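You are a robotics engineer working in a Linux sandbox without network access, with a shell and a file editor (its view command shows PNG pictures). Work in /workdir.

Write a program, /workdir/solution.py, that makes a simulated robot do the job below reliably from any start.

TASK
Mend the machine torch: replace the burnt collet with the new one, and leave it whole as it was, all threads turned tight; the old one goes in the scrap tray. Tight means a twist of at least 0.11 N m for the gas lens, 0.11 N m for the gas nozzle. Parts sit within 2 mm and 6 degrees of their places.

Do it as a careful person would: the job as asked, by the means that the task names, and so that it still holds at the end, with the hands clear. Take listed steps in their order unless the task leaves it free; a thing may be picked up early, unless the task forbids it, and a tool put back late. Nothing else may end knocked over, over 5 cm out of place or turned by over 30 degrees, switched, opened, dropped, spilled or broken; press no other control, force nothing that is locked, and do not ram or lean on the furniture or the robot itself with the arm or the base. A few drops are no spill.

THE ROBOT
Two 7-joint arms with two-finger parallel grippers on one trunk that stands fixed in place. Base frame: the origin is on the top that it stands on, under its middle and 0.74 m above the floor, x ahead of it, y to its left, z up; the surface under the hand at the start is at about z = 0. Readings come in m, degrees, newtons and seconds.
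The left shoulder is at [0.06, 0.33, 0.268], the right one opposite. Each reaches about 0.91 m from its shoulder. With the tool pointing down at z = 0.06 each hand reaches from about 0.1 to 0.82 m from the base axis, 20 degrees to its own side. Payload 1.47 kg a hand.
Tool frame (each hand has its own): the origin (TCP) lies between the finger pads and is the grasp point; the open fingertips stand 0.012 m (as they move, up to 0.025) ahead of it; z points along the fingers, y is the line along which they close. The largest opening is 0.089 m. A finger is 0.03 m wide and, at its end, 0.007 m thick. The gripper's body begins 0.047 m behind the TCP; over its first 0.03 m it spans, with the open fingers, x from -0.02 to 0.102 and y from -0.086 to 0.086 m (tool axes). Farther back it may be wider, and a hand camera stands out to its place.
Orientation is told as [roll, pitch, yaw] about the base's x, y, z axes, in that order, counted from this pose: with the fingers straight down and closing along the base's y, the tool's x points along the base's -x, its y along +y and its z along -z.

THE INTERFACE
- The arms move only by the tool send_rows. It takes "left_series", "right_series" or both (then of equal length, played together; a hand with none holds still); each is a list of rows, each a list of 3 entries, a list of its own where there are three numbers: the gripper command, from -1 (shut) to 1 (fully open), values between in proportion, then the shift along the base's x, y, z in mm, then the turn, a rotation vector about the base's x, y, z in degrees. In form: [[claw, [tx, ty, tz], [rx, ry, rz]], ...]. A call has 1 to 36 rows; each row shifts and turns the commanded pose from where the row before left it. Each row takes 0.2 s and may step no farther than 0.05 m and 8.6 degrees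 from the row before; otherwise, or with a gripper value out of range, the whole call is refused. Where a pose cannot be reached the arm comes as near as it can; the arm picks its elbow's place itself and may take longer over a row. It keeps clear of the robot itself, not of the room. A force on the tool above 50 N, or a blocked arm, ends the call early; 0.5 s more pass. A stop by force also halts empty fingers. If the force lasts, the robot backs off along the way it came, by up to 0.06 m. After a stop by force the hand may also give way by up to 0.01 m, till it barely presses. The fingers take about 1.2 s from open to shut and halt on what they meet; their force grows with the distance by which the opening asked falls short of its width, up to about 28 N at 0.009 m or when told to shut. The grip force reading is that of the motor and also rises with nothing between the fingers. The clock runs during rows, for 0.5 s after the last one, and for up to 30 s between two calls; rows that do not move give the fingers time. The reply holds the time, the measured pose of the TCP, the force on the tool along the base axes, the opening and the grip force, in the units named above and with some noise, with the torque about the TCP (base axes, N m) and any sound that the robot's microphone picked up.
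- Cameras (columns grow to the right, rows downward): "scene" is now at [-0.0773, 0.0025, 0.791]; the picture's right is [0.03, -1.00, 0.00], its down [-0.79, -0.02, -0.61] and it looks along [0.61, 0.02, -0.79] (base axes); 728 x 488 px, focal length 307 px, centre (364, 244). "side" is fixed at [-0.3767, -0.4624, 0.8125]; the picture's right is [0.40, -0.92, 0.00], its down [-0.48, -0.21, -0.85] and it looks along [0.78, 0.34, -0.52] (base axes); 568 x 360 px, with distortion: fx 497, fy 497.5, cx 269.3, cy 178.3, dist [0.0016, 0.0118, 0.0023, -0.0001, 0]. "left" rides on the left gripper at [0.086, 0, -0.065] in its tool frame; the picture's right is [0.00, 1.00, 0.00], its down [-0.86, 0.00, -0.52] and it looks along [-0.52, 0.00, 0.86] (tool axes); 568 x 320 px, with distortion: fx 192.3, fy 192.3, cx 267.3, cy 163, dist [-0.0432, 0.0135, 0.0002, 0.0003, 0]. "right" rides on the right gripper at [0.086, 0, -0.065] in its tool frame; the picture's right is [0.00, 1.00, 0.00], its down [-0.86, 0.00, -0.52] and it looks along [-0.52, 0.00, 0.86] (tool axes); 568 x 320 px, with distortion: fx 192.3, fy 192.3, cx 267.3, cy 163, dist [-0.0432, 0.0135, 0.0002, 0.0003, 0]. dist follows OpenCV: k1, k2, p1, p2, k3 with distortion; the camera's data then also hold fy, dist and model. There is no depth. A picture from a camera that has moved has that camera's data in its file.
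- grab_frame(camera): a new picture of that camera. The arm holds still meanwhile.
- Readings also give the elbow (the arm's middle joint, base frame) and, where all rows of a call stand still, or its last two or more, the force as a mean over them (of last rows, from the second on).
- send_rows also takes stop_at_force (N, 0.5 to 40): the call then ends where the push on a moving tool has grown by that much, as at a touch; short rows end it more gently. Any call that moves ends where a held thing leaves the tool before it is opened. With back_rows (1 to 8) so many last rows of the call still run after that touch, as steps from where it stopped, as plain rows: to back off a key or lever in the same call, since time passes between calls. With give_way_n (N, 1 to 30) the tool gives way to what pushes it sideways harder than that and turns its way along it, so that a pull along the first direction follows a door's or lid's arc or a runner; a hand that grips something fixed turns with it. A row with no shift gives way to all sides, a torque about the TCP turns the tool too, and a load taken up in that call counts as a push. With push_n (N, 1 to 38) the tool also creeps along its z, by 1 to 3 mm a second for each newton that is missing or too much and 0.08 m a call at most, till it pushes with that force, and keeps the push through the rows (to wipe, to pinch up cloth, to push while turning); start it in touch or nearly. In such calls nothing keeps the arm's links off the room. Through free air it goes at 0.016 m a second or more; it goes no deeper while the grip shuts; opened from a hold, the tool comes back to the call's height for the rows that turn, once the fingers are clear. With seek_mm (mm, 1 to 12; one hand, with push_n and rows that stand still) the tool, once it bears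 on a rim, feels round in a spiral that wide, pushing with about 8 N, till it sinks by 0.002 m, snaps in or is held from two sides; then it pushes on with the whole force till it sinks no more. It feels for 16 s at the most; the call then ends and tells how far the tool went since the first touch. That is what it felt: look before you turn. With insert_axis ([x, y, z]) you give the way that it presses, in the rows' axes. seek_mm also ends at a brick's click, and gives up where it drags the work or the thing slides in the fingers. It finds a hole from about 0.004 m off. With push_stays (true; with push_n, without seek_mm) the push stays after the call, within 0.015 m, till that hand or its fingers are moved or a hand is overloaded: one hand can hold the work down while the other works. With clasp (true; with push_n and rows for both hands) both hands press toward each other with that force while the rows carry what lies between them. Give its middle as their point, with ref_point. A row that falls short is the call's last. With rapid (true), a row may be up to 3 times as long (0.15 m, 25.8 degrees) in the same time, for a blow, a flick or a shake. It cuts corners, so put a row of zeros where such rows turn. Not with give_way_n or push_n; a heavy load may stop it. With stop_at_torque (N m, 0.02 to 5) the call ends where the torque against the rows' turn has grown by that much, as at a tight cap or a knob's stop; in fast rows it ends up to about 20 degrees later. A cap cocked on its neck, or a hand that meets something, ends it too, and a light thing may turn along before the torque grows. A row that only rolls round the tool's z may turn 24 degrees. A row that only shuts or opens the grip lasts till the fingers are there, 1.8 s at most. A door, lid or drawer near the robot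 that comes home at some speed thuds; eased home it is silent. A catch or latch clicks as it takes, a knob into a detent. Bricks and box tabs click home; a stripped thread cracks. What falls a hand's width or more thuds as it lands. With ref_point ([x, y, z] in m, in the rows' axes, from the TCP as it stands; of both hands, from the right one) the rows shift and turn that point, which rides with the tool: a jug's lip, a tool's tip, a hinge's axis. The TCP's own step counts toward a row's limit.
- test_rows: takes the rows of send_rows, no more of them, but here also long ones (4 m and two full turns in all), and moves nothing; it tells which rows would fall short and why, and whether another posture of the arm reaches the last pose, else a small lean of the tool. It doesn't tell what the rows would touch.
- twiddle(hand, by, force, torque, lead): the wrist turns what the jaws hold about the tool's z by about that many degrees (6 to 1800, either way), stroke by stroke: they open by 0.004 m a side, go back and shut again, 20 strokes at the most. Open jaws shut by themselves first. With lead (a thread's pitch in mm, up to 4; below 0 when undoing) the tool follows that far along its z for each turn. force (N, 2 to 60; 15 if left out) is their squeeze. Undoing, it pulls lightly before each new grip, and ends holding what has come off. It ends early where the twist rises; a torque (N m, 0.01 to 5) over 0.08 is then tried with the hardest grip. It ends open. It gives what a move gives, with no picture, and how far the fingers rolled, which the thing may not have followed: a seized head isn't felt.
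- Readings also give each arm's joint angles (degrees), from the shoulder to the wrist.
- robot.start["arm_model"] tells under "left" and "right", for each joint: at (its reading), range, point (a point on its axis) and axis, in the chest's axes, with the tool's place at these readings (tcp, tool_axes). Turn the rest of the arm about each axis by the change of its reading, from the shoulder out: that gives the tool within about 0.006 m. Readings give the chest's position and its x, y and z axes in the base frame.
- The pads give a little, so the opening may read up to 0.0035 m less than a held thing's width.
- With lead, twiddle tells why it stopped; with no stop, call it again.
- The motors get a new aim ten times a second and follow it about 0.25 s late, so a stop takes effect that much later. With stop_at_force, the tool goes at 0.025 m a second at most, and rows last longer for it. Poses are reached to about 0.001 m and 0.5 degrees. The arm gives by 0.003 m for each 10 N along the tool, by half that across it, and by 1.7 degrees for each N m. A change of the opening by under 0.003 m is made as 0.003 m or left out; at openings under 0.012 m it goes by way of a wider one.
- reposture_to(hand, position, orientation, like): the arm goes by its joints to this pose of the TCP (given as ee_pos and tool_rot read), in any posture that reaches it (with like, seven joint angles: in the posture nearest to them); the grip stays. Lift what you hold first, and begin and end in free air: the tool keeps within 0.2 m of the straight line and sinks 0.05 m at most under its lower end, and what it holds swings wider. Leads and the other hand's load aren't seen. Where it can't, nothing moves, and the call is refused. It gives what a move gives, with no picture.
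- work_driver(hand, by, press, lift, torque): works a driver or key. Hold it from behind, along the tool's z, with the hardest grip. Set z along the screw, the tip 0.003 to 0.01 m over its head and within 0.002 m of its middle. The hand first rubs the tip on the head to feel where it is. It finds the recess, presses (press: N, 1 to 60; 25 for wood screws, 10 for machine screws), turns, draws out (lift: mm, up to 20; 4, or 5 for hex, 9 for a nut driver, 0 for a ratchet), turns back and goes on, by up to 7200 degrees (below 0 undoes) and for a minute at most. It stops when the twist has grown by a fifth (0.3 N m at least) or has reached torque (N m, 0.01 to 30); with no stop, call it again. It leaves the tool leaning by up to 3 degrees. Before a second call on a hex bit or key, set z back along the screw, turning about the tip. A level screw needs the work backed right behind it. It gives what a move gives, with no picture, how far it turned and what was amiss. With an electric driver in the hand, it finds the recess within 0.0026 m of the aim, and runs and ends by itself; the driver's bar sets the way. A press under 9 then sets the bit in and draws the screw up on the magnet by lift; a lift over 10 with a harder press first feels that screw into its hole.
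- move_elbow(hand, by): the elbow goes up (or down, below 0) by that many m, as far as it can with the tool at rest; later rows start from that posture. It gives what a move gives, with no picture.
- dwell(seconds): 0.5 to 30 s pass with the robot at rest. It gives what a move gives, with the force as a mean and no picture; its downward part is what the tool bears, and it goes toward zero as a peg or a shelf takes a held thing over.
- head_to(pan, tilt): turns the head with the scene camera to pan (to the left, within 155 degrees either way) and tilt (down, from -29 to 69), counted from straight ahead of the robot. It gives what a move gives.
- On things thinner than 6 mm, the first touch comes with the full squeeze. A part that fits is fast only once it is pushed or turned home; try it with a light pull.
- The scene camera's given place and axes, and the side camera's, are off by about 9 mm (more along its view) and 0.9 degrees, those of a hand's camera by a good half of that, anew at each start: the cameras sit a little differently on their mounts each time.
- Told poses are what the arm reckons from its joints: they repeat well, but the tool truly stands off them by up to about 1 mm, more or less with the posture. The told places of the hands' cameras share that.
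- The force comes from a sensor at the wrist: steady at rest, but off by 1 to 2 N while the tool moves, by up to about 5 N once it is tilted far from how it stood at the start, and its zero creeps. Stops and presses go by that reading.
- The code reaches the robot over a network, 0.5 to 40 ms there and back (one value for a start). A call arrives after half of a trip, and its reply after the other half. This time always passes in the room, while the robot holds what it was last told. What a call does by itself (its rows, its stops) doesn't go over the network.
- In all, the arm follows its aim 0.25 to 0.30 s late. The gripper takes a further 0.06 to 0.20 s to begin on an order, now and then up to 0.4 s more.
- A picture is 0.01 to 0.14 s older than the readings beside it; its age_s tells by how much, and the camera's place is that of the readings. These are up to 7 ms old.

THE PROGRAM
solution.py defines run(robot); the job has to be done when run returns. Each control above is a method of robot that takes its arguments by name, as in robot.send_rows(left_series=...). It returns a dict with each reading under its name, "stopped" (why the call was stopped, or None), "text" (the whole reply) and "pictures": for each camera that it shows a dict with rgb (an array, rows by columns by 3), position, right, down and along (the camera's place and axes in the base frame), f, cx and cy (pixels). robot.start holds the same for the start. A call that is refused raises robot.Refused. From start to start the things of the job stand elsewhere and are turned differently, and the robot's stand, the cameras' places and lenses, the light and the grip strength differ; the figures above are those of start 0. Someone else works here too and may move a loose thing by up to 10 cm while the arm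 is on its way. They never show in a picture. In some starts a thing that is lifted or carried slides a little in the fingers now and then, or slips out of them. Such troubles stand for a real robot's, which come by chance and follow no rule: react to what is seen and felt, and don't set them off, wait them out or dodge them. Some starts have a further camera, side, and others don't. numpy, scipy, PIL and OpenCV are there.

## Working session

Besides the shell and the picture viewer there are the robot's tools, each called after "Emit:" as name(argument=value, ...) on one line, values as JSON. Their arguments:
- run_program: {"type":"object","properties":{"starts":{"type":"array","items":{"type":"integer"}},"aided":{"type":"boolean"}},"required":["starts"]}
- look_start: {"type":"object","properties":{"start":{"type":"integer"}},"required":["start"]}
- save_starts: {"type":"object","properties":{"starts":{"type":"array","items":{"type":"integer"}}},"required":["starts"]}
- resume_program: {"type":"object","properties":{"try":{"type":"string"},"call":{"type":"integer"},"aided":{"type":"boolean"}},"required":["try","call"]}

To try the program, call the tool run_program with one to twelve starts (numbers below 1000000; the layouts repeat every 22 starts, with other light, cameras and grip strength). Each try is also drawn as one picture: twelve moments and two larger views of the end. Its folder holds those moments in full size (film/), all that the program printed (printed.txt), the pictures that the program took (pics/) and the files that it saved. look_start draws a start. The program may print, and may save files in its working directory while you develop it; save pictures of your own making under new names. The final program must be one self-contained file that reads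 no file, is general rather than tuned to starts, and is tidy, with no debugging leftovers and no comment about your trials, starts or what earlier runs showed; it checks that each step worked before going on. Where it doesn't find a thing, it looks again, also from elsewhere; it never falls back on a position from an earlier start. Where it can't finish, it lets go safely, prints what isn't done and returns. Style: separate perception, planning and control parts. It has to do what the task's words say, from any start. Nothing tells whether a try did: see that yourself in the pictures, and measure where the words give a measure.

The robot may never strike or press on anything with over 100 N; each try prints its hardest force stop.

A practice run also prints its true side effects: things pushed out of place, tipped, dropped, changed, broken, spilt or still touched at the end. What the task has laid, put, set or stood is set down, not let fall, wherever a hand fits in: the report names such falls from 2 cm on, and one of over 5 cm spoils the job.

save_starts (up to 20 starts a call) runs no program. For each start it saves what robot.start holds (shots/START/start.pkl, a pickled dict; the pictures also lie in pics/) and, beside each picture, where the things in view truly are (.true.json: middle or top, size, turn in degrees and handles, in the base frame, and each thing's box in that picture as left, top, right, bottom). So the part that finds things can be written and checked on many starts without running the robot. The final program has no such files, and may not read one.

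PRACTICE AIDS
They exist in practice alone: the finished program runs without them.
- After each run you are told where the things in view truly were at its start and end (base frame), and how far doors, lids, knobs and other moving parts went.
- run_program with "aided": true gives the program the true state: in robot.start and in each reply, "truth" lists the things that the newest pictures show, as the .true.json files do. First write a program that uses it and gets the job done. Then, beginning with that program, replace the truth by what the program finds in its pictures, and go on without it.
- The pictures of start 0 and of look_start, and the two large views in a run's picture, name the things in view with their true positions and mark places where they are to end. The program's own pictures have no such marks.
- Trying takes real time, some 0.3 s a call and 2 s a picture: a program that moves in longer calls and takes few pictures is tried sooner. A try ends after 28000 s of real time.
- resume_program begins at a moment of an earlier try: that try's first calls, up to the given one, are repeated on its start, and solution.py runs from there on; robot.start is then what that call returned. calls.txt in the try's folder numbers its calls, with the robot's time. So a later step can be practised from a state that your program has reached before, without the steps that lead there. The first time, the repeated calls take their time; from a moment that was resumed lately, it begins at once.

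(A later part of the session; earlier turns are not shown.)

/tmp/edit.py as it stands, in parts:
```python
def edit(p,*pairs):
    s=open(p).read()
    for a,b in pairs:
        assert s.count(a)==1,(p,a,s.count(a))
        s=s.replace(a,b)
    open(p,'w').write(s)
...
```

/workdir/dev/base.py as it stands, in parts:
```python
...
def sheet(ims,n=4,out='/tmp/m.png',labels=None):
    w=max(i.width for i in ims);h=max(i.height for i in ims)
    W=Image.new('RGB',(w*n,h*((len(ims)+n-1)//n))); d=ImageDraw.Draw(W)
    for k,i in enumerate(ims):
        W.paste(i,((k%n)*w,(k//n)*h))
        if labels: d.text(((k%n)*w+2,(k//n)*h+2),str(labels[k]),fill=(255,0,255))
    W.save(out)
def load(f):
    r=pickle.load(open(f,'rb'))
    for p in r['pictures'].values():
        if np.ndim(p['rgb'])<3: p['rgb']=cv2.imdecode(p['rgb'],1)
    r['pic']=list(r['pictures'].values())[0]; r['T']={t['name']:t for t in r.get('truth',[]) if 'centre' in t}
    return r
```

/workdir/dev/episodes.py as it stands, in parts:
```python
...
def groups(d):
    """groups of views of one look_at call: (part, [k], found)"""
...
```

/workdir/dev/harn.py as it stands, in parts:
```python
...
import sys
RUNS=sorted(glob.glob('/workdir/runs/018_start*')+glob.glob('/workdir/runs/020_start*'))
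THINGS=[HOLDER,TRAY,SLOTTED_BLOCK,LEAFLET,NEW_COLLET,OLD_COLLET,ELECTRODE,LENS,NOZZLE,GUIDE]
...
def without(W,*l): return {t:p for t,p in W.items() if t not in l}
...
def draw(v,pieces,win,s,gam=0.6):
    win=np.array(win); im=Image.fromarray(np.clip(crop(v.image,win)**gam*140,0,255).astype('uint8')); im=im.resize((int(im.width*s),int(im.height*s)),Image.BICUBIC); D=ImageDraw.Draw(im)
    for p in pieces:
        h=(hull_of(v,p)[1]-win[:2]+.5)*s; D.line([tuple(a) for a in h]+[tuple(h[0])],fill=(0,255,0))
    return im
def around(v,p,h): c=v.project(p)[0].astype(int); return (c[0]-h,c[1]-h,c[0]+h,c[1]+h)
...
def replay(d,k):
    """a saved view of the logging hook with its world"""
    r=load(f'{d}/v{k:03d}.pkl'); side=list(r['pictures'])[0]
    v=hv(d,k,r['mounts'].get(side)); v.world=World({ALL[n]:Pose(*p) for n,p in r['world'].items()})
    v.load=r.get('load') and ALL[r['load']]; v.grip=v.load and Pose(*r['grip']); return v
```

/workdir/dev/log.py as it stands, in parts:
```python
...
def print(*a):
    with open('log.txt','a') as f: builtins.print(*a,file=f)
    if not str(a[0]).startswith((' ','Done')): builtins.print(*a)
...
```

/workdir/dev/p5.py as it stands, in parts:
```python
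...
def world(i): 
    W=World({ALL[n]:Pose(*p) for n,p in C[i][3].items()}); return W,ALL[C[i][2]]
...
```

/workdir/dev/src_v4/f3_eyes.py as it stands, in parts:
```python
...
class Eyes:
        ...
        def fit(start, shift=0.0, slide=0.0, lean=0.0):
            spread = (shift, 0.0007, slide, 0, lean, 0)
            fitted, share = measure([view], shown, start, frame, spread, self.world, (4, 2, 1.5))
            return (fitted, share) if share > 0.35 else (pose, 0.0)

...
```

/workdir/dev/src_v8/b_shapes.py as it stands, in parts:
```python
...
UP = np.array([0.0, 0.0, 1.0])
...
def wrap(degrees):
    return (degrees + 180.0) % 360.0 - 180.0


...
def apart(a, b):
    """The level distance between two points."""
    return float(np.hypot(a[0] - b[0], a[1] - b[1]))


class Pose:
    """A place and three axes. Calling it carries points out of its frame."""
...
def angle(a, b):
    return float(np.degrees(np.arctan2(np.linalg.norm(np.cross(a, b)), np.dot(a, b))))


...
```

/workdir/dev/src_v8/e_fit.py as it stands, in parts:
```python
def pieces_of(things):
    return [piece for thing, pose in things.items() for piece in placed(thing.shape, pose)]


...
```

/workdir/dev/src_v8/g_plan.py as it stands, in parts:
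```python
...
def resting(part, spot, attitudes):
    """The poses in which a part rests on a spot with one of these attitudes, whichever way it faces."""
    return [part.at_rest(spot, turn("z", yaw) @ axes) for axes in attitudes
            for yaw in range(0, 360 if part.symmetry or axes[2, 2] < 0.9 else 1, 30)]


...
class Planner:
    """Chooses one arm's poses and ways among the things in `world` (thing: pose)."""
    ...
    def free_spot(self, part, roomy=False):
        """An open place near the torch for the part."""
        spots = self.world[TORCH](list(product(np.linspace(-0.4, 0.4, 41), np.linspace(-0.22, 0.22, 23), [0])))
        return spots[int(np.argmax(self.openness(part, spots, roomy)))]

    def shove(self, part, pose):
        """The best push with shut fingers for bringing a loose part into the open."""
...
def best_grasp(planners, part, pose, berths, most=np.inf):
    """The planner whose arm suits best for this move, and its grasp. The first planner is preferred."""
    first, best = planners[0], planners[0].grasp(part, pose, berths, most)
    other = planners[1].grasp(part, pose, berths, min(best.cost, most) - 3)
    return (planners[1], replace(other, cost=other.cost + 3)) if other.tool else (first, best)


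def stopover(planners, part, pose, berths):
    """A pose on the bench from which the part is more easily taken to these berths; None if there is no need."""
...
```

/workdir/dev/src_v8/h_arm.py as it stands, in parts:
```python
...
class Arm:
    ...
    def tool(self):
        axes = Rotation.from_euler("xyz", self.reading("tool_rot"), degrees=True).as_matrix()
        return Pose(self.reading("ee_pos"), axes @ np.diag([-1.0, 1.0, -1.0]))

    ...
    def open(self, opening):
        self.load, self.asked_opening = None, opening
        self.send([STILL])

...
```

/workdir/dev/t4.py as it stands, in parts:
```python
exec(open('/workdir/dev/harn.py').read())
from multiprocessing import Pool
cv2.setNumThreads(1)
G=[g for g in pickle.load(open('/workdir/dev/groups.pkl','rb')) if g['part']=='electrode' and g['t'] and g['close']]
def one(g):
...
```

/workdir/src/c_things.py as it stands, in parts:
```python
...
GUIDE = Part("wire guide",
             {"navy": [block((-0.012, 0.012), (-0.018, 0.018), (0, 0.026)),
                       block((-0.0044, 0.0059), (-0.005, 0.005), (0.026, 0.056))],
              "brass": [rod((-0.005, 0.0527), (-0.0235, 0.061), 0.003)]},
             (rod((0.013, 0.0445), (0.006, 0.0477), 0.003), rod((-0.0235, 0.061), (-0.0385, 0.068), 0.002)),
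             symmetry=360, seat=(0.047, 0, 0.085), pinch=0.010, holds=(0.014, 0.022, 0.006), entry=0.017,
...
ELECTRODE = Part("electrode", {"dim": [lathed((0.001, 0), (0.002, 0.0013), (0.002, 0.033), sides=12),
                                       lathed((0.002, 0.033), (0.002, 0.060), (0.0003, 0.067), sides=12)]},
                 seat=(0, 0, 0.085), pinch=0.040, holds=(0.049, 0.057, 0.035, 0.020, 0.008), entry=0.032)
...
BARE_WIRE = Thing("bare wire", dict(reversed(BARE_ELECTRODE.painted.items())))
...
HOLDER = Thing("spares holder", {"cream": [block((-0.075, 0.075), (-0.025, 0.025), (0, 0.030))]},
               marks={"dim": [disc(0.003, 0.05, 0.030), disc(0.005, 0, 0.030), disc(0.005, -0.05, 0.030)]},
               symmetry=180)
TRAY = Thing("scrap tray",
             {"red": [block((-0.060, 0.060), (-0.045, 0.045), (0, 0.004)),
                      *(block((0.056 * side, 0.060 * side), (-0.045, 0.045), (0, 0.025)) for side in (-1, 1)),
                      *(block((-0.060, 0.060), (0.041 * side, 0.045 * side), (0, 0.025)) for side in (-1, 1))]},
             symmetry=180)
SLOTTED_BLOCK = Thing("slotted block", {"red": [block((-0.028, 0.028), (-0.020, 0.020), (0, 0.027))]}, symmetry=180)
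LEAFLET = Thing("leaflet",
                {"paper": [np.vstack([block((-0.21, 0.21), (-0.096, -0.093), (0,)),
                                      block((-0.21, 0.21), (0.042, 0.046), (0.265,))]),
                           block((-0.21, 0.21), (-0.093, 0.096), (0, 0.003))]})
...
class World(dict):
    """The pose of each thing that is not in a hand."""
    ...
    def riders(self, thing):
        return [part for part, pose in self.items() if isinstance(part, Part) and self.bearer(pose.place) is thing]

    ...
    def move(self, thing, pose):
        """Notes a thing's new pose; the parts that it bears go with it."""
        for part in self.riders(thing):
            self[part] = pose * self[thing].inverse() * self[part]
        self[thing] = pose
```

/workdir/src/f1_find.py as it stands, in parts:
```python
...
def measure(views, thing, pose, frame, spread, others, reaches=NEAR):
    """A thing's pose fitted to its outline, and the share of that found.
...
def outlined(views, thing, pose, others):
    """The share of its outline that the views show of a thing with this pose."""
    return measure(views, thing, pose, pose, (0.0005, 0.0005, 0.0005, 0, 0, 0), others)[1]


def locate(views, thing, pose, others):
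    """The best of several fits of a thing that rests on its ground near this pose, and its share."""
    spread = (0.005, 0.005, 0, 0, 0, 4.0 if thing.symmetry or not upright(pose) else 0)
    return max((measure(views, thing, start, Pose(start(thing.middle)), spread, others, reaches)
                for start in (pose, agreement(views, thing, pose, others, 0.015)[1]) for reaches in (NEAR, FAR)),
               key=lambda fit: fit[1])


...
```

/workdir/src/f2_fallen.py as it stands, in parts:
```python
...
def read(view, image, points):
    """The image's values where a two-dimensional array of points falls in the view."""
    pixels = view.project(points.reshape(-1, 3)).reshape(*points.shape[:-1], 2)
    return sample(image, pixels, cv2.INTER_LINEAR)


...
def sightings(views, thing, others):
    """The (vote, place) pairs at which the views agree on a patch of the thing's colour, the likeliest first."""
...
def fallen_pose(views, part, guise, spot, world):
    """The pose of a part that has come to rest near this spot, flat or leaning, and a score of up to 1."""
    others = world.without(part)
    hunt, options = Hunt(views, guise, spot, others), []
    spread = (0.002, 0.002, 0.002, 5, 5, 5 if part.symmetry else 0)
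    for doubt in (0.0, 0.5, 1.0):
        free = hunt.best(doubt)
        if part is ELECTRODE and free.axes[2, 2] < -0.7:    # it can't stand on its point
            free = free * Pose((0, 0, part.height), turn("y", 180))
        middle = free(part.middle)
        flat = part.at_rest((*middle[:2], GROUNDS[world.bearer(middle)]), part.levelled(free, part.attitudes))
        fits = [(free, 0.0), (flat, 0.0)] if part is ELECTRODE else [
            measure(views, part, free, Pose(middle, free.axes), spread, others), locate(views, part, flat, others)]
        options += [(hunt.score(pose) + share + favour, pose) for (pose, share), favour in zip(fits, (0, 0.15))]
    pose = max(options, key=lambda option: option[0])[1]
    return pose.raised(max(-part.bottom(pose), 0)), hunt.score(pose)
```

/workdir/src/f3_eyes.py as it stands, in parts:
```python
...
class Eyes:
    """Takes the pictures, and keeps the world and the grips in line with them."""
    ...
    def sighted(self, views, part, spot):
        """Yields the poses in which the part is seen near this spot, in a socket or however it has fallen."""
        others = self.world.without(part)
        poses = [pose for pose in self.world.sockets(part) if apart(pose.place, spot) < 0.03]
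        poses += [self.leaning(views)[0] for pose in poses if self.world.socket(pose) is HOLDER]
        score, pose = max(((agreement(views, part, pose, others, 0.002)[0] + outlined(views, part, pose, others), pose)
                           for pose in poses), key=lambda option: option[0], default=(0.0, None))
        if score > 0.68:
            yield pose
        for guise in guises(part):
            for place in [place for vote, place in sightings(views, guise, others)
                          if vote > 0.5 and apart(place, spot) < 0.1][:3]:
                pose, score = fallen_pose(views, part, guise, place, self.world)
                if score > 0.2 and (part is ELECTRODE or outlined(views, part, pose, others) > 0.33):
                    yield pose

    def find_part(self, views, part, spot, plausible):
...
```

```bash
cd /workdir && cat > /tmp/e.py <<'E'
exec(open('/workdir/dev/edit.py').read())
edit('src/f3_eyes.py',
('''            for place in [place for vote, place in sightings(views, guise, others)
                          if vote > 0.5 and apart(place, spot) < 0.1][:3]:
                pose, score = fallen_pose(views, part, guise, place, self.world)
                if score > 0.2 and (part is ELECTRODE or outlined(views, part, pose, others) > 0.33):
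                    yield pose
''','''            radius, least = (0.06, 0.3) if guise is BARE_WIRE else (0.1, 0.15)
            places = [place for vote, place in sightings(views, guise, others)
                      if vote > 0.5 and apart(place, spot) < radius]
            fits = [fallen_pose(views, part, guise, place, self.world) for place in places[:3]]
            for pose, score in sorted(fits, key=lambda fit: -fit[1]):
                if score > least and (part is ELECTRODE or outlined(views, part, pose, others) > 0.33):
                    yield pose
'''))
edit('src/f2_fallen.py',
('''        fits = [(free, 0.0), (flat, 0.0)] if part is ELECTRODE else [
            measure(views, part, free, Pose(middle, free.axes), spread, others), locate(views, part, flat, others)]
''','''        if part is ELECTRODE:   # without its band, other things may pass for a leaning wire
            fits = [(flat if guise is BARE_WIRE else free, 0.0), (flat, 0.0)]
        else:
            fits = [measure(views, part, free, Pose(middle, free.axes), spread, others),
                    locate(views, part, flat, others)]
'''))
E
python3 /tmp/e.py; for r in 701 705 706; do echo == $r; dev/ev.sh 032_start$r "DROP" 400 170 | grep -v -E "refine|check_grip|/open|find_part False" | tail -42; done
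```

```text
== 701
   * find_part True gas nozzle at [ 0.2907 -0.0753  0.    ] yaw -133.2 lean 0.0 ERR [-0.3  0.7  0. ] tyaw 12.0 ttilt 0
      r transfer/pick/shut_on 1 t 214.3 p [0.2945, -0.078, 0.0358] r [0.1, 10.0, -27.7] F [0.2, -1.1, 0.3] w 0.0353 
      r put/feel/follow 10 t 227.2 p [0.3611, -0.1011, 0.0356] r [0.2, 10.0, -149.5] F [-0.7, -0.4, 0.5] w 0.0353 stopped in row 6 TOUCH
Done: unscrew the gas nozzle.
      r transfer/pick/shut_on 1 t 238.5 p [0.2248, -0.1004, 0.1295] r [-0.1, -0.1, -119.0] F [0.7, -0.2, -0.4] w 0.0223 
      r unscrew/rewind/shut_on 1 t 247.1 p [0.2244, -0.1002, 0.1299] r [0.1, -0.2, 124.5] F [-0.7, -1.3, 0.0] w 0.0223 
      r unscrew/rewind/shut_on 1 t 256.9 p [0.2244, -0.1, 0.1308] r [0.1, -0.2, 123.9] F [1.0, -0.4, 0.2] w 0.0223 
      r unscrew/rewind/shut_on 1 t 266.8 p [0.2246, -0.1001, 0.1315] r [0.2, -0.2, 124.1] F [0.3, -0.5, 0.2] w 0.0217 
      r unscrew/rewind/shut_on 1 t 276.6 p [0.2247, -0.1002, 0.1331] r [0.1, -0.1, 124.1] F [-0.3, -0.8, 0.1] w 0.0223 
      r unscrew/rewind/shut_on 1 t 286.8 p [0.2247, -0.1002, 0.1338] r [0.3, -0.2, 124.4] F [-1.2, -1.2, -0.1] w 0.0223 
      r put/feel/follow 11 t 307.3 p [0.3459, -0.1987, 0.0309] r [0.0, 0.0, -134.7] F [0.1, -0.9, 0.4] w 0.022 stopped in row 6 TOUCH
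Done: unscrew the gas lens.
      r transfer/pick/shut_on 1 t 318.3 p [0.2249, -0.1006, 0.1494] r [0.0, -0.1, -119.5] F [0.1, -0.8, -0.5] w 0.004 
      r insert/feel/follow 9 t 333.5 p [0.2297, 0.0392, 0.0709] r [0.0, -0.1, -119.4] F [-0.7, -1.1, 0.5] w 0.004 stopped in row 7 TOUCH
Done: pull the electrode out.
      r transfer/pick/shut_on 1 t 343.5 p [0.2253, -0.1002, 0.1327] r [-0.1, -0.1, -119.1] F [-0.9, -0.3, -0.1] w 0.0124 
      r put/feel/follow 11 t 355.8 p [0.3506, 0.1102, 0.0507] r [-0.1, 0.1, 179.6] F [-0.2, -0.4, -0.1] w 0.0124 stopped in row 6 TOUCH
Done: put the burnt collet in the scrap tray.
      r transfer/pick/shut_on 1 t 366.8 p [0.3513, 0.1992, 0.047] r [0.1, -0.1, -90.0] F [-0.2, -0.7, 0.0] w 0.0121 
      r insert/feel/follow 12 t 376.4 p [0.2246, -0.1003, 0.143] r [0.1, -0.2, -119.0] F [-0.1, -1.0, -0.4] w 0.0121 stopped in row 8 TOUCH
      r put/insert/seek 2 t 382.7 p [0.2241, -0.1017, 0.1328] r [0.3, 1.3, -119.1] F [0.3, 0.7, 0.5] w 0.0121 the right tool went since the first touch: [-0.0009, -0.0013
Done: fit the new collet.
   * measure_lean True electrode at [0.2304 0.0397 0.006 ] yaw -89.5 lean 0.7 ERR [ 0.3  0.3 -0.5] tyaw -90.0 ttilt 0
      r transfer/pick/shut_on 1 t 397.9 p [0.2303, 0.0392, 0.0702] r [-0.3, 0.4, -119.3] F [-0.4, -0.8, 0.0] w 0.004 
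DROP electrode [ 0.1874 -0.1595  0.1349]
Trying again, since the electrode has left the fingers.
   * find_part True electrode at [ 0.1784 -0.1862  0.002 ] yaw -1.6 lean 90.0 ERR [ 1.9 -0.1  0. ] tyaw 89.0 ttilt 90
   * calibrate True torch at [ 0.2244 -0.1003  0.    ] yaw -90.1 lean 0.0 ERR [-0.6 -0.3]
      l pick/feel/follow 4 t 499.8 p [0.244, -0.1881, 0.028] r [0.1, 45.0, -1.6] F [-1.4, -1.2, 1.7] w 0.0099 stopped in row 4 TOUCH
      l transfer/pick/shut_on 1 t 500.9 p [0.244, -0.1881, 0.0278] r [0.1, 45.0, -1.6] F [-1.3, -1.4, 1.2] w 0.0031 
      l travel/go/follow 58 t 506.7 p [0.237, -0.1696, 0.3913] r [0.3, 42.8, -1.3] F [-1.3, -1.2, 0.9] w 0.0 heard: thud | stopped in row 14 (left hand): the held thing l
Trying again, since the electrode has left the fingers.
   MOVED wire guide [0.362, -0.379, 0.035] [0.402, -0.425, 0.035] -179.0 0
   * MISSES wire guide at [ 0.3471 -0.379   0.    ] yaw 180.0 lean 0.0 ERR [-42.3  46.   -0.1] tyaw -179.0 ttilt 0
   * find_loose False wire guide at [ 0.3471 -0.379   0.    ] yaw 180.0 lean 0.0 ERR [-42.3  46.   -0.1] tyaw -179.0 ttilt 0
   * MISSES wire guide at [ 0.3471 -0.379   0.    ] yaw 180.0 lean 0.0 ERR [-42.3  46.   -0.1] tyaw -179.0 ttilt 0
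   * find_loose False wire guide at [ 0.3471 -0.379   0.    ] yaw 180.0 lean 0.0 ERR [-42.3  46.   -0.1] tyaw -179.0 ttilt 0
   * MISSES wire guide at [ 0.3471 -0.379   0.    ] yaw 180.0 lean 0.0 ERR [-42.3  46.   -0.1] tyaw -179.0 ttilt 0
   * find_loose False wire guide at [ 0.3471 -0.379   0.    ] yaw 180.0 lean 0.0 ERR [-42.3  46.   -0.1] tyaw -179.0 ttilt 0
   * MISSES wire guide at [ 0.3471 -0.379   0.    ] yaw 180.0 lean 0.0 ERR [-42.3  46.   -0.1] tyaw -179.0 ttilt 0
   * find_loose True wire guide at [ 0.3878 -0.4236 -0.    ] yaw -178.0 lean 0.0 ERR [-1.6  1.8 -0.1] tyaw -179.0 ttilt 0
Stopped, since the electrode is nowhere to be seen.
== 705
      r pick/feel/follow 4 t 706.4 p [0.5701, -0.0567, 0.0288] r [0.1, 35.0, 109.0] F [-0.1, -0.1, -0.1] w 0.0092 stopped in row 4 TOUCH
      r transfer/pick/shut_on 1 t 707.8 p [0.57, -0.0567, 0.0287] r [0.1, 35.0, 108.9] F [0.1, -0.2, -0.4] w 0.004 
      r insert/feel/follow 20 t 722.0 p [0.5135, -0.0933, 0.0858] r [-0.1, -54.8, 103.3] F [0.9, 0.3, 1.5] w 0.004 stopped in row 14 TOUCH
      r insert/feel/follow 9 t 732.2 p [0.5149, -0.0935, 0.0633] r [-0.5, -51.6, 103.7] F [1.0, -0.5, 1.6] w 0.004 stopped in row 7 TOUCH
   * measure_lean True electrode at [ 0.5094 -0.0698  0.006 ] yaw -1.0 lean 3.5 ERR [-0.2  0.1 -0.5] tyaw 178.0 ttilt 4
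      r transfer/pick/shut_on 1 t 754.8 p [0.5084, -0.0662, 0.0703] r [0.0, 3.6, 103.9] F [0.1, -0.1, -0.2] w 0.004 
      r insert/feel/follow 11 t 770.7 p [0.6494, -0.0751, 0.1488] r [0.0, 0.1, -151.4] F [0.1, -0.4, 0.4] w 0.004 stopped in row 10 TOUCH
Done: fit the electrode.
      r transfer/pick/shut_on 1 t 783.2 p [0.2528, 0.0149, 0.0305] r [0.1, 0.0, -120.1] F [0.1, -0.1, -0.2] w 0.022 
DROP gas lens [ 0.6306 -0.1312  0.1694]
Trying again, since the gas lens has left the fingers.
   * find_part True gas lens at [ 0.4885 -0.2202  0.011 ] yaw -58.1 lean 90.0 ERR [-0.4 -0.2  0. ] tyaw 25.0 ttilt 90
      r pick/feel/follow 8 t 862.7 p [0.5025, -0.2514, 0.0283] r [0.0, -34.9, 113.6] F [0.1, 0.1, 1.4] w 0.042 stopped in row 8 TOUCH
      r transfer/pick/shut_on 1 t 864.3 p [0.5025, -0.2519, 0.029] r [0.0, -35.0, 113.6] F [-0.5, -0.6, 4.7] w 0.0224 
      r put/feel/follow 11 t 883.0 p [0.2685, 0.0048, 0.0355] r [0.6, 55.0, -29.4] F [0.0, -0.2, 1.4] w 0.0224 stopped in row 6 TOUCH
      r transfer/pick/shut_on 1 t 897.9 p [0.2518, 0.0139, 0.0306] r [0.2, 0.0, -119.8] F [0.2, -0.6, 0.4] w 0.0224 
      r insert/feel/follow 20 t 911.4 p [0.6499, -0.075, 0.1343] r [0.1, 0.0, -151.2] F [0.1, -0.1, 0.3] w 0.0224 stopped in row 18 TOUCH
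      r screw_on/rewind/shut_on 1 t 916.6 p [0.6504, -0.0756, 0.1341] r [0.1, 0.1, -46.9] F [-1.1, -1.0, 0.2] w 0.022 
      r screw_on/rewind/shut_on 1 t 927.4 p [0.6501, -0.0755, 0.1333] r [0.1, 0.0, -46.7] F [-0.2, -0.6, 0.0] w 0.022 
      r screw_on/rewind/shut_on 1 t 941.0 p [0.6502, -0.0754, 0.1323] r [0.2, 0.0, -46.9] F [-0.9, -1.0, 0.2] w 0.0224 
      r screw_on/rewind/shut_on 1 t 953.4 p [0.6502, -0.0753, 0.1315] r [0.1, 0.0, -46.6] F [-2.0, -2.0, 0.3] w 0.022 
      r screw_on/rewind/shut_on 1 t 964.2 p [0.6498, -0.0751, 0.1309] r [0.2, 0.1, -46.5] F [-0.9, -0.9, 0.3] w 0.022 
      r put/screw_on/roll 35 t 971.0 p [0.6501, -0.0752, 0.1301] r [0.3, 0.0, 131.8] F [-0.3, -0.1, 0.1] w 0.022 stopped in row 29 (right hand): the torque grew by the am
      r screw_on/rewind/shut_on 1 t 986.6 p [0.6503, -0.0754, 0.1295] r [-0.1, 0.3, -46.9] F [-2.4, -1.9, 0.4] w 0.022 
      r put/screw_on/roll 35 t 987.4 p [0.6501, -0.0752, 0.1295] r [0.0, 0.0, -47.7] F [-0.8, -0.1, 0.0] w 0.022 stopped in row 2 (right hand): the torque grew by the amo
Done: screw the gas lens on.
      r transfer/pick/shut_on 1 t 1003.4 p [0.2482, -0.1252, 0.0357] r [-0.1, 0.1, -134.9] F [-0.1, -0.6, 0.4] w 0.0356 
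      r insert/feel/follow 22 t 1016.6 p [0.6505, -0.0753, 0.1314] r [-0.1, 0.1, -151.3] F [-0.2, -0.6, 0.1] w 0.0356 stopped in row 20 TOUCH
      r screw_on/rewind/shut_on 1 t 1021.9 p [0.6501, -0.0751, 0.1317] r [0.2, 0.2, -46.8] F [0.4, 0.1, 0.3] w 0.0356 
      r screw_on/rewind/shut_on 1 t 1032.6 p [0.65, -0.0752, 0.1308] r [0.0, 0.0, -46.7] F [0.0, -0.3, 0.1] w 0.036 
      r screw_on/rewind/shut_on 1 t 1043.2 p [0.6504, -0.0753, 0.1296] r [0.1, 0.3, -46.8] F [0.2, -0.4, 0.2] w 0.0352 
      r screw_on/rewind/shut_on 1 t 1054.4 p [0.6504, -0.0754, 0.1291] r [0.2, 0.1, -46.6] F [0.0, -0.8, 0.8] w 0.0356 
      r screw_on/rewind/shut_on 1 t 1065.7 p [0.6498, -0.0752, 0.1284] r [0.1, 0.1, -46.6] F [1.1, 1.3, -0.3] w 0.036 
      r put/screw_on/roll 35 t 1073.5 p [0.6503, -0.0755, 0.1271] r [0.0, 0.0, 112.5] F [2.4, 1.0, -0.3] w 0.036 stopped in row 33 (right hand): the torque grew by the am
Done: screw the gas nozzle on.
      r transfer/pick/shut_on 1 t 1093.9 p [0.6467, -0.2337, 0.0347] r [0.1, 0.3, 177.9] F [0.1, -0.2, 0.0] w 0.036 
DROP wire guide [ 0.6147 -0.0496  0.1653]
Trying again, since the wire guide has left the fingers.
   MOVED burnt collet [0.439, 0.049, 0.02] [0.43, 0.052, 0.009] 84.0 85
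   MOVED scrap tray [0.44, 0.05, 0.013] [0.416, 0.053, 0.013] 0.0 0
   * calibrate True torch at [ 0.6515 -0.0755  0.    ] yaw 0.2 lean 0.0 ERR [ 1.5 -0.5]
Stopped, since the wire guide is nowhere to be seen.
== 706
DROP wire guide [ 0.2666 -0.0747  0.1654]
Trying again, since the wire guide has left the fingers.
   MOVED leaflet [0.542, -0.099, 0.133] [0.55, -0.1, 0.133] -86.0 0
   MOVED scrap tray [0.35, 0.11, 0.013] [0.343, 0.112, 0.013] -94.0 0
   * find_part True wire guide at [0.4245 0.0462 0.0128] yaw 77.3 lean 87.6 ERR [-0.4 -0.8  0.8] tyaw 125.0 ttilt 89
Stopped, since no hand can take the wire guide where it has to go.
```

```bash
cd /workdir && cat > /tmp/b.py <<'E'
exec(open('/workdir/dev/harn.py').read())
G=[g for g in pickle.load(open('/workdir/dev/groups.pkl','rb')) if g['part']=='wire guide' and g['t']]
ims=[];lab=[]
for r in ('032_705','032_706'):
    n=0
    for g in G:
        if g['id'][:7]!=r: continue
        vs=[replay(g['d'],k) for k in g['ks']]; c=np.array(g['t']['centre'])
        v=vs[len(vs)//2]; z=v.tool.place[2]; spot=v.tool.place-v.tool.axes[:,0]*(0.6*z-0.047)
        W=vs[0].world.without(GUIDE)
        print(g['id'],g['close'],g.get('found'),len(vs),'far %.2f'%apart(spot,c),[(round(float(a),2),int(1000*np.linalg.norm(p-c))) for a,p in sightings(vs,GUIDE,W)[:4]],g['t'])
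        if apart(spot,c)<0.13 and n<6:
            for v in vs: ims.append(draw(v,pieces_of({t:p for t,p in W.items() if t in (TRAY,LEAFLET)}),around(v,c,50),3)); lab.append((r,v.k)); n+=1
sheet(ims,6,labels=lab)
E
python3 /tmp/b.py | cut -c1-250
```

```text
032_705/90 False None 3 far 0.19 [(0.33, 601), (0.26, 18), (0.24, 941), (0.23, 975)] {'name': 'wire guide', 'centre': [0.527, 0.112, 0.037], 'size': [0.053, 0.036, 0.07], 'yaw': 133.0, 'tilt': 5, 'foot_top_z': [0.0, 0.075]}
032_705/93 True False 3 far 0.09 [(0.52, 29), (0.32, 940), (0.11, 625), (0.07, 184)] {'name': 'wire guide', 'centre': [0.527, 0.112, 0.037], 'size': [0.053, 0.036, 0.07], 'yaw': 133.0, 'tilt': 5, 'foot_top_z': [0.0, 0.075]}
032_705/96 True False 3 far 0.18 [(0.3, 677), (0.22, 879), (0.21, 597), (0.17, 589)] {'name': 'wire guide', 'centre': [0.527, 0.112, 0.037], 'size': [0.053, 0.036, 0.07], 'yaw': 133.0, 'tilt': 5, 'foot_top_z': [0.0, 0.075]}
032_705/99 False None 3 far 0.24 [(0.45, 1031), (0.23, 1118), (0.18, 770), (0.18, 860)] {'name': 'wire guide', 'centre': [0.527, 0.112, 0.037], 'size': [0.053, 0.036, 0.07], 'yaw': 133.0, 'tilt': 5, 'foot_top_z': [0.0, 0.075]}
032_705/102 True False 2 far 0.27 [(0.43, 955), (0.36, 959), (0.3, 864), (0.25, 709)] {'name': 'wire guide', 'centre': [0.527, 0.112, 0.037], 'size': [0.053, 0.036, 0.07], 'yaw': 133.0, 'tilt': 5, 'foot_top_z': [0.0, 0.075]}
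032_705/104 False None 3 far 0.12 [(0.34, 20), (0.33, 713), (0.25, 587), (0.22, 938)] {'name': 'wire guide', 'centre': [0.527, 0.112, 0.037], 'size': [0.053, 0.036, 0.07], 'yaw': 133.0, 'tilt': 5, 'foot_top_z': [0.0, 0.075]}
032_705/107 True False 3 far 0.12 [(0.3, 18), (0.23, 900), (0.23, 709), (0.16, 549)] {'name': 'wire guide', 'centre': [0.527, 0.112, 0.037], 'size': [0.053, 0.036, 0.07], 'yaw': 133.0, 'tilt': 5, 'foot_top_z': [0.0, 0.075]}
032_705/110 False None 3 far 0.06 [(0.46, 28), (0.24, 887), (0.16, 690), (0.07, 171)] {'name': 'wire guide', 'centre': [0.527, 0.112, 0.037], 'size': [0.053, 0.036, 0.07], 'yaw': 133.0, 'tilt': 5, 'foot_top_z': [0.0, 0.075]}
032_705/113 True False 3 far 0.07 [(0.56, 30), (0.4, 626), (0.27, 604), (0.24, 890)] {'name': 'wire guide', 'centre': [0.527, 0.112, 0.037], 'size': [0.053, 0.036, 0.07], 'yaw': 133.0, 'tilt': 5, 'foot_top_z': [0.0, 0.075]}
032_705/116 False None 3 far 0.18 [(0.66, 29), (0.23, 970), (0.22, 810), (0.21, 970)] {'name': 'wire guide', 'centre': [0.527, 0.112, 0.037], 'size': [0.053, 0.036, 0.07], 'yaw': 133.0, 'tilt': 5, 'foot_top_z': [0.0, 0.075]}
032_705/119 True False 3 far 0.18 [(0.62, 30), (0.33, 689), (0.24, 593), (0.2, 591)] {'name': 'wire guide', 'centre': [0.527, 0.112, 0.037], 'size': [0.053, 0.036, 0.07], 'yaw': 133.0, 'tilt': 5, 'foot_top_z': [0.0, 0.075]}
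032_705/122 False None 3 far 0.31 [(0.33, 986), (0.32, 731), (0.23, 1111), (0.19, 873)] {'name': 'wire guide', 'centre': [0.527, 0.112, 0.037], 'size': [0.053, 0.036, 0.07], 'yaw': 133.0, 'tilt': 5, 'foot_top_z': [0.0, 0.075]}
032_705/125 True False 3 far 0.31 [(0.16, 576), (0.15, 744), (0.1, 407), (0.07, 404)] {'name': 'wire guide', 'centre': [0.527, 0.112, 0.037], 'size': [0.053, 0.036, 0.07], 'yaw': 133.0, 'tilt': 5, 'foot_top_z': [0.0, 0.075]}
032_705/128 False None 3 far 0.34 [(0.36, 1064), (0.28, 979), (0.25, 774), (0.23, 1109)] {'name': 'wire guide', 'centre': [0.527, 0.112, 0.037], 'size': [0.053, 0.036, 0.07], 'yaw': 133.0, 'tilt': 5, 'foot_top_z': [0.0, 0.075]}
032_705/131 True False 3 far 0.35 [(0.19, 671), (0.15, 730), (0.14, 744), (0.09, 478)] {'name': 'wire guide', 'centre': [0.527, 0.112, 0.037], 'size': [0.053, 0.036, 0.07], 'yaw': 133.0, 'tilt': 5, 'foot_top_z': [0.0, 0.075]}
032_705/139 False None 2 far 0.19 [(0.53, 21), (0.5, 962), (0.26, 534), (0.22, 1194)] {'name': 'wire guide', 'centre': [0.527, 0.112, 0.037], 'size': [0.053, 0.036, 0.07], 'yaw': 133.0, 'tilt': 5, 'foot_top_z': [0.0, 0.075]}
032_705/141 False None 2 far 0.20 [(0.65, 25), (0.5, 777), (0.49, 470), (0.38, 520)] {'name': 'wire guide', 'centre': [0.527, 0.112, 0.037], 'size': [0.053, 0.036, 0.07], 'yaw': 133.0, 'tilt': 5, 'foot_top_z': [0.0, 0.075]}
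032_705/143 True False 3 far 0.37 [(0.36, 29), (0.33, 642), (0.33, 701), (0.24, 394)] {'name': 'wire guide', 'centre': [0.527, 0.112, 0.037], 'size': [0.053, 0.036, 0.07], 'yaw': 133.0, 'tilt': 5, 'foot_top_z': [0.0, 0.075]}
032_705/146 True False 2 far 0.20 [(0.6, 16), (0.36, 324), (0.36, 316), (0.36, 411)] {'name': 'wire guide', 'centre': [0.527, 0.112, 0.037], 'size': [0.053, 0.036, 0.07], 'yaw': 133.0, 'tilt': 5, 'foot_top_z': [0.0, 0.075]}
032_705/148 True False 3 far 0.32 [(0.33, 491), (0.28, 560), (0.24, 365), (0.24, 316)] {'name': 'wire guide', 'centre': [0.527, 0.112, 0.037], 'size': [0.053, 0.036, 0.07], 'yaw': 133.0, 'tilt': 5, 'foot_top_z': [0.0, 0.075]}
032_705/151 False None 2 far 0.17 [(0.72, 29), (0.5, 1199), (0.49, 773), (0.33, 617)] {'name': 'wire guide', 'centre': [0.527, 0.112, 0.037], 'size': [0.053, 0.036, 0.07], 'yaw': 133.0, 'tilt': 5, 'foot_top_z': [0.0, 0.075]}
032_705/153 True False 3 far 0.17 [(0.51, 34), (0.07, 100)] {'name': 'wire guide', 'centre': [0.527, 0.112, 0.037], 'size': [0.053, 0.036, 0.07], 'yaw': 133.0, 'tilt': 5, 'foot_top_z': [0.0, 0.075]}
032_705/156 False None 3 far 0.30 [(0.33, 665), (0.26, 27), (0.24, 920), (0.24, 1056)] {'name': 'wire guide', 'centre': [0.527, 0.112, 0.037], 'size': [0.053, 0.036, 0.07], 'yaw': 133.0, 'tilt': 5, 'foot_top_z': [0.0, 0.075]}
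032_705/159 True False 3 far 0.30 [(0.33, 651), (0.23, 672), (0.19, 33), (0.17, 820)] {'name': 'wire guide', 'centre': [0.527, 0.112, 0.037], 'size': [0.053, 0.036, 0.07], 'yaw': 133.0, 'tilt': 5, 'foot_top_z': [0.0, 0.075]}
032_705/162 False None 2 far 0.42 [(0.5, 850), (0.5, 727), (0.36, 26), (0.34, 1219)] {'name': 'wire guide', 'centre': [0.527, 0.112, 0.037], 'size': [0.053, 0.036, 0.07], 'yaw': 133.0, 'tilt': 5, 'foot_top_z': [0.0, 0.075]}
032_705/164 True False 3 far 0.42 [(0.33, 721), (0.33, 668), (0.24, 711), (0.2, 961)] {'name': 'wire guide', 'centre': [0.527, 0.112, 0.037], 'size': [0.053, 0.036, 0.07], 'yaw': 133.0, 'tilt': 5, 'foot_top_z': [0.0, 0.075]}
032_705/167 False None 3 far 0.51 [(0.31, 729), (0.3, 991), (0.29, 735), (0.25, 698)] {'name': 'wire guide', 'centre': [0.527, 0.112, 0.037], 'size': [0.053, 0.036, 0.07], 'yaw': 133.0, 'tilt': 5, 'foot_top_z': [0.0, 0.075]}
032_705/170 True False 3 far 0.63 [(0.24, 876), (0.2, 985), (0.19, 1024), (0.16, 1167)] {'name': 'wire guide', 'centre': [0.527, 0.112, 0.037], 'size': [0.053, 0.036, 0.07], 'yaw': 133.0, 'tilt': 5, 'foot_top_z': [0.0, 0.075]}
032_705/173 True False 3 far 0.51 [(0.3, 622), (0.29, 652), (0.28, 624), (0.24, 583)] {'name': 'wire guide', 'centre': [0.527, 0.112, 0.037], 'size': [0.053, 0.036, 0.07], 'yaw': 133.0, 'tilt': 5, 'foot_top_z': [0.0, 0.075]}
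032_705/176 True False 3 far 0.63 [(0.26, 726), (0.23, 656), (0.21, 1174), (0.19, 1200)] {'name': 'wire guide', 'centre': [0.527, 0.112, 0.037], 'size': [0.053, 0.036, 0.07], 'yaw': 133.0, 'tilt': 5, 'foot_top_z': [0.0, 0.075]}
032_705/179 True False 3 far 0.84 [(0.25, 691), (0.23, 1406), (0.2, 889), (0.18, 896)] {'name': 'wire guide', 'centre': [0.527, 0.112, 0.037], 'size': [0.053, 0.036, 0.07], 'yaw': 133.0, 'tilt': 5, 'foot_top_z': [0.0, 0.075]}
032_705/182 False None 3 far 0.43 [(0.33, 902), (0.33, 857), (0.21, 962), (0.16, 809)] {'name': 'wire guide', 'centre': [0.527, 0.112, 0.037], 'size': [0.053, 0.036, 0.07], 'yaw': 133.0, 'tilt': 5, 'foot_top_z': [0.0, 0.075]}
032_705/185 True False 2 far 0.47 [(0.27, 913), (0.21, 674), (0.12, 594), (0.1, 676)] {'name': 'wire guide', 'centre': [0.527, 0.112, 0.037], 'size': [0.053, 0.036, 0.07], 'yaw': 133.0, 'tilt': 5, 'foot_top_z': [0.0, 0.075]}
032_706/9 False None 3 far 0.20 [(0.74, 30), (0.35, 696), (0.3, 728), (0.19, 637)] {'name': 'wire guide', 'centre': [0.405, 0.075, 0.026], 'size': [0.053, 0.036, 0.07], 'yaw': 125.0, 'tilt': 89, 'foot_top_z': [-0.001, 0.054]}
032_706/12 True True 3 far 0.02 [(0.95, 22), (0.07, 441), (0.05, 190)] {'name': 'wire guide', 'centre': [0.405, 0.075, 0.026], 'size': [0.053, 0.036, 0.07], 'yaw': 125.0, 'tilt': 89, 'foot_top_z': [-0.001, 0.054]}
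```

View /tmp/m.png

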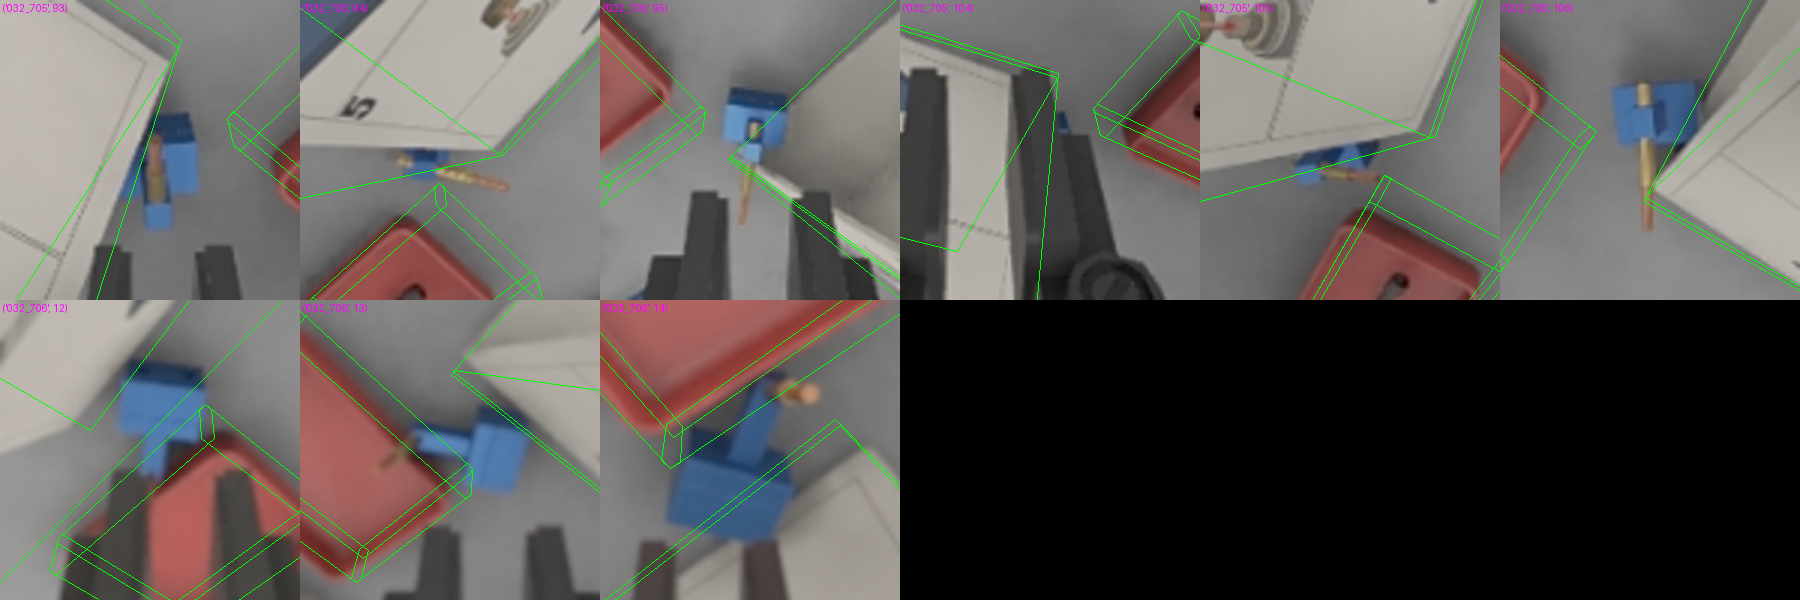

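```bash
cd /workdir && cat > /tmp/b.py <<'E'
exec(open('/workdir/dev/harn.py').read())
def mid(th,p): c=np.vstack(th.shape); return p((c.min(0)+c.max(0))/2)
SH={'left':np.array([.06,.33,.268]),'right':np.array([.06,-.33,.268])}
for r,groups in (('032_start705',[(90,91,92),(93,94,95),(110,111,112),(113,114,115)]),('032_start706',[(9,10,11),(12,13,14)])):
  d='/workdir/runs/'+r; W=None
  for ks in groups:
    vs=[replay(d,k) for k in ks]; T={}
    for v in vs: T.update(v.r['T'])
    if W is None: W=World(vs[0].world.without(GUIDE))
    e=Eyes(None,W)
    for th in (TRAY,HOLDER,LEAFLET,SLOTTED_BLOCK):
        if th.name not in T: continue
        t0=time.time(); b=W[th]; pose,share=locate(vs,th,b,W.without(th,*W.riders(th))); s0=outlined(vs,th,b,W.without(th))
        print(r,ks,th.name,'before',np.round(1000*(mid(th,b)-T[th.name]['centre']))[:2],round(wrap(b.yaw-T[th.name]['yaw'])),'%.2f'%s0,'after',np.round(1000*(mid(th,pose)-T[th.name]['centre']))[:2],round(wrap(pose.yaw-T[th.name]['yaw'])),'%.2f'%share,'%.1fs'%(time.time()-t0))
        if share>max(0.35,s0+0.1): W.move(th,pose)
    if vs[0].tool.place[2]<0.22 or ks[0] in(93,113):
        c=np.array(T['wire guide']['centre'])
        for vote,place in sightings(vs,GUIDE,W)[:1]:
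            pose,score=fallen_pose(vs,GUIDE,GUIDE,place,W); print('   guide',vote,score,outlined(vs,GUIDE,pose,W),np.round(1000*(mid(GUIDE,pose)-c)),angle(pose.axes[:,2],UP))
            W[GUIDE]=pose; P=[Planner(s,SH,W) for s in ('right','left')]
            berths=resting(GUIDE,P[0].free_spot(GUIDE),[np.eye(3)])
            print('   grasp',best_grasp(P,GUIDE,pose,berths)[1].cost,'stop',stopover(P,GUIDE,pose,berths) is not None,'shove',[p.shove(GUIDE,pose).cost for p in P])
            del W[GUIDE]
E
python3 /tmp/b.py | cut -c1-250
```

```text
032_start705 (90, 91, 92) scrap tray before [24. -3.] -1 0.38 after [1. 5.] -2 0.79 1.3s
032_start705 (90, 91, 92) spares holder before [-1.  1.] -1 0.73 after [-2.  3.] -1 0.78 1.2s
032_start705 (90, 91, 92) leaflet before [-4. -1.] 2 0.10 after [7. 8.] -2 0.88 0.3s
032_start705 (90, 91, 92) slotted block before [-2.  5.] -1 0.60 after [-4.  3.] -1 0.60 0.4s
032_start705 (93, 94, 95) scrap tray before [1. 5.] -2 0.75 after [-2.  2.] -1 0.74 1.0s
032_start705 (93, 94, 95) spares holder before [-1.  1.] -1 0.83 after [-4.  1.] -1 0.83 0.9s
032_start705 (93, 94, 95) leaflet before [7. 8.] -2 0.19 after [ 1. -4.] -1 0.62 0.4s
032_start705 (93, 94, 95) slotted block before [-2.  5.] -1 0.43 after [-7.  2.] 0 0.60 0.3s
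   guide 0.528958 0.13274987624830747 0.44015444015444016 [-2. -2. -2.] 4.82728293056237e-16
   grasp inf stop False shove [inf, inf]
032_start705 (110, 111, 112) scrap tray before [1. 5.] -2 0.83 after [-1.  3.] -1 0.84 1.1s
032_start705 (110, 111, 112) spares holder before [-1.  1.] -1 0.77 after [-3.  2.] -1 0.73 1.2s
032_start705 (110, 111, 112) leaflet before [ 1. -4.] -1 0.60 after [ 0. -3.] -1 0.60 0.8s
032_start705 (110, 111, 112) slotted block before [-7.  2.] 0 0.55 after [-5.  2.] -1 0.50 0.5s
032_start705 (113, 114, 115) scrap tray before [1. 5.] -2 0.79 after [-2.  2.] -1 0.79 1.1s
032_start705 (113, 114, 115) spares holder before [-1.  1.] -1 0.78 after [-4.  2.] -1 0.78 1.0s
032_start705 (113, 114, 115) leaflet before [ 1. -4.] -1 0.58 after [ 1. -4.] -1 0.56 0.3s
032_start705 (113, 114, 115) slotted block before [-7.  2.] 0 0.58 after [-7.  2.] -1 0.58 0.4s
   guide 0.5965109 0.17642401152958617 0.5727272727272728 [-1.  1.  1.] 6.043184187724117
   grasp inf stop False shove [inf, inf]
032_start706 (9, 10, 11) scrap tray before [ 6. -2.] -176 0.51 after [ 1. -0.] 180 0.78 1.4s
032_start706 (9, 10, 11) spares holder before [-0.  0.] 0 0.94 after [-0.  0.] 0 0.94 1.0s
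032_start706 (9, 10, 11) leaflet before [-6.  0.] 3 0.25 after [4. 1.] 0 0.94 0.3s
032_start706 (9, 10, 11) slotted block before [-0.  1.] 180 0.59 after [0. 1.] -180 0.59 0.4s
032_start706 (12, 13, 14) scrap tray before [ 1. -0.] 180 0.66 after [-1.  1.] 179 0.63 0.9s
032_start706 (12, 13, 14) spares holder before [-0.  0.] 0 0.73 after [-1.  1.] 0 0.73 1.0s
032_start706 (12, 13, 14) leaflet before [4. 1.] 0 0.85 after [1. 1.] 0 1.00 0.2s
032_start706 (12, 13, 14) slotted block before [-0.  1.] 180 0.56 after [-2.  1.] 180 0.57 0.3s
   guide 0.996 0.470071499974173 0.6869300911854104 [-0.  0.  1.] 90.0
   grasp inf stop False shove [np.float64(1.20827227543479), np.float64(0.20202059312335807)]
```

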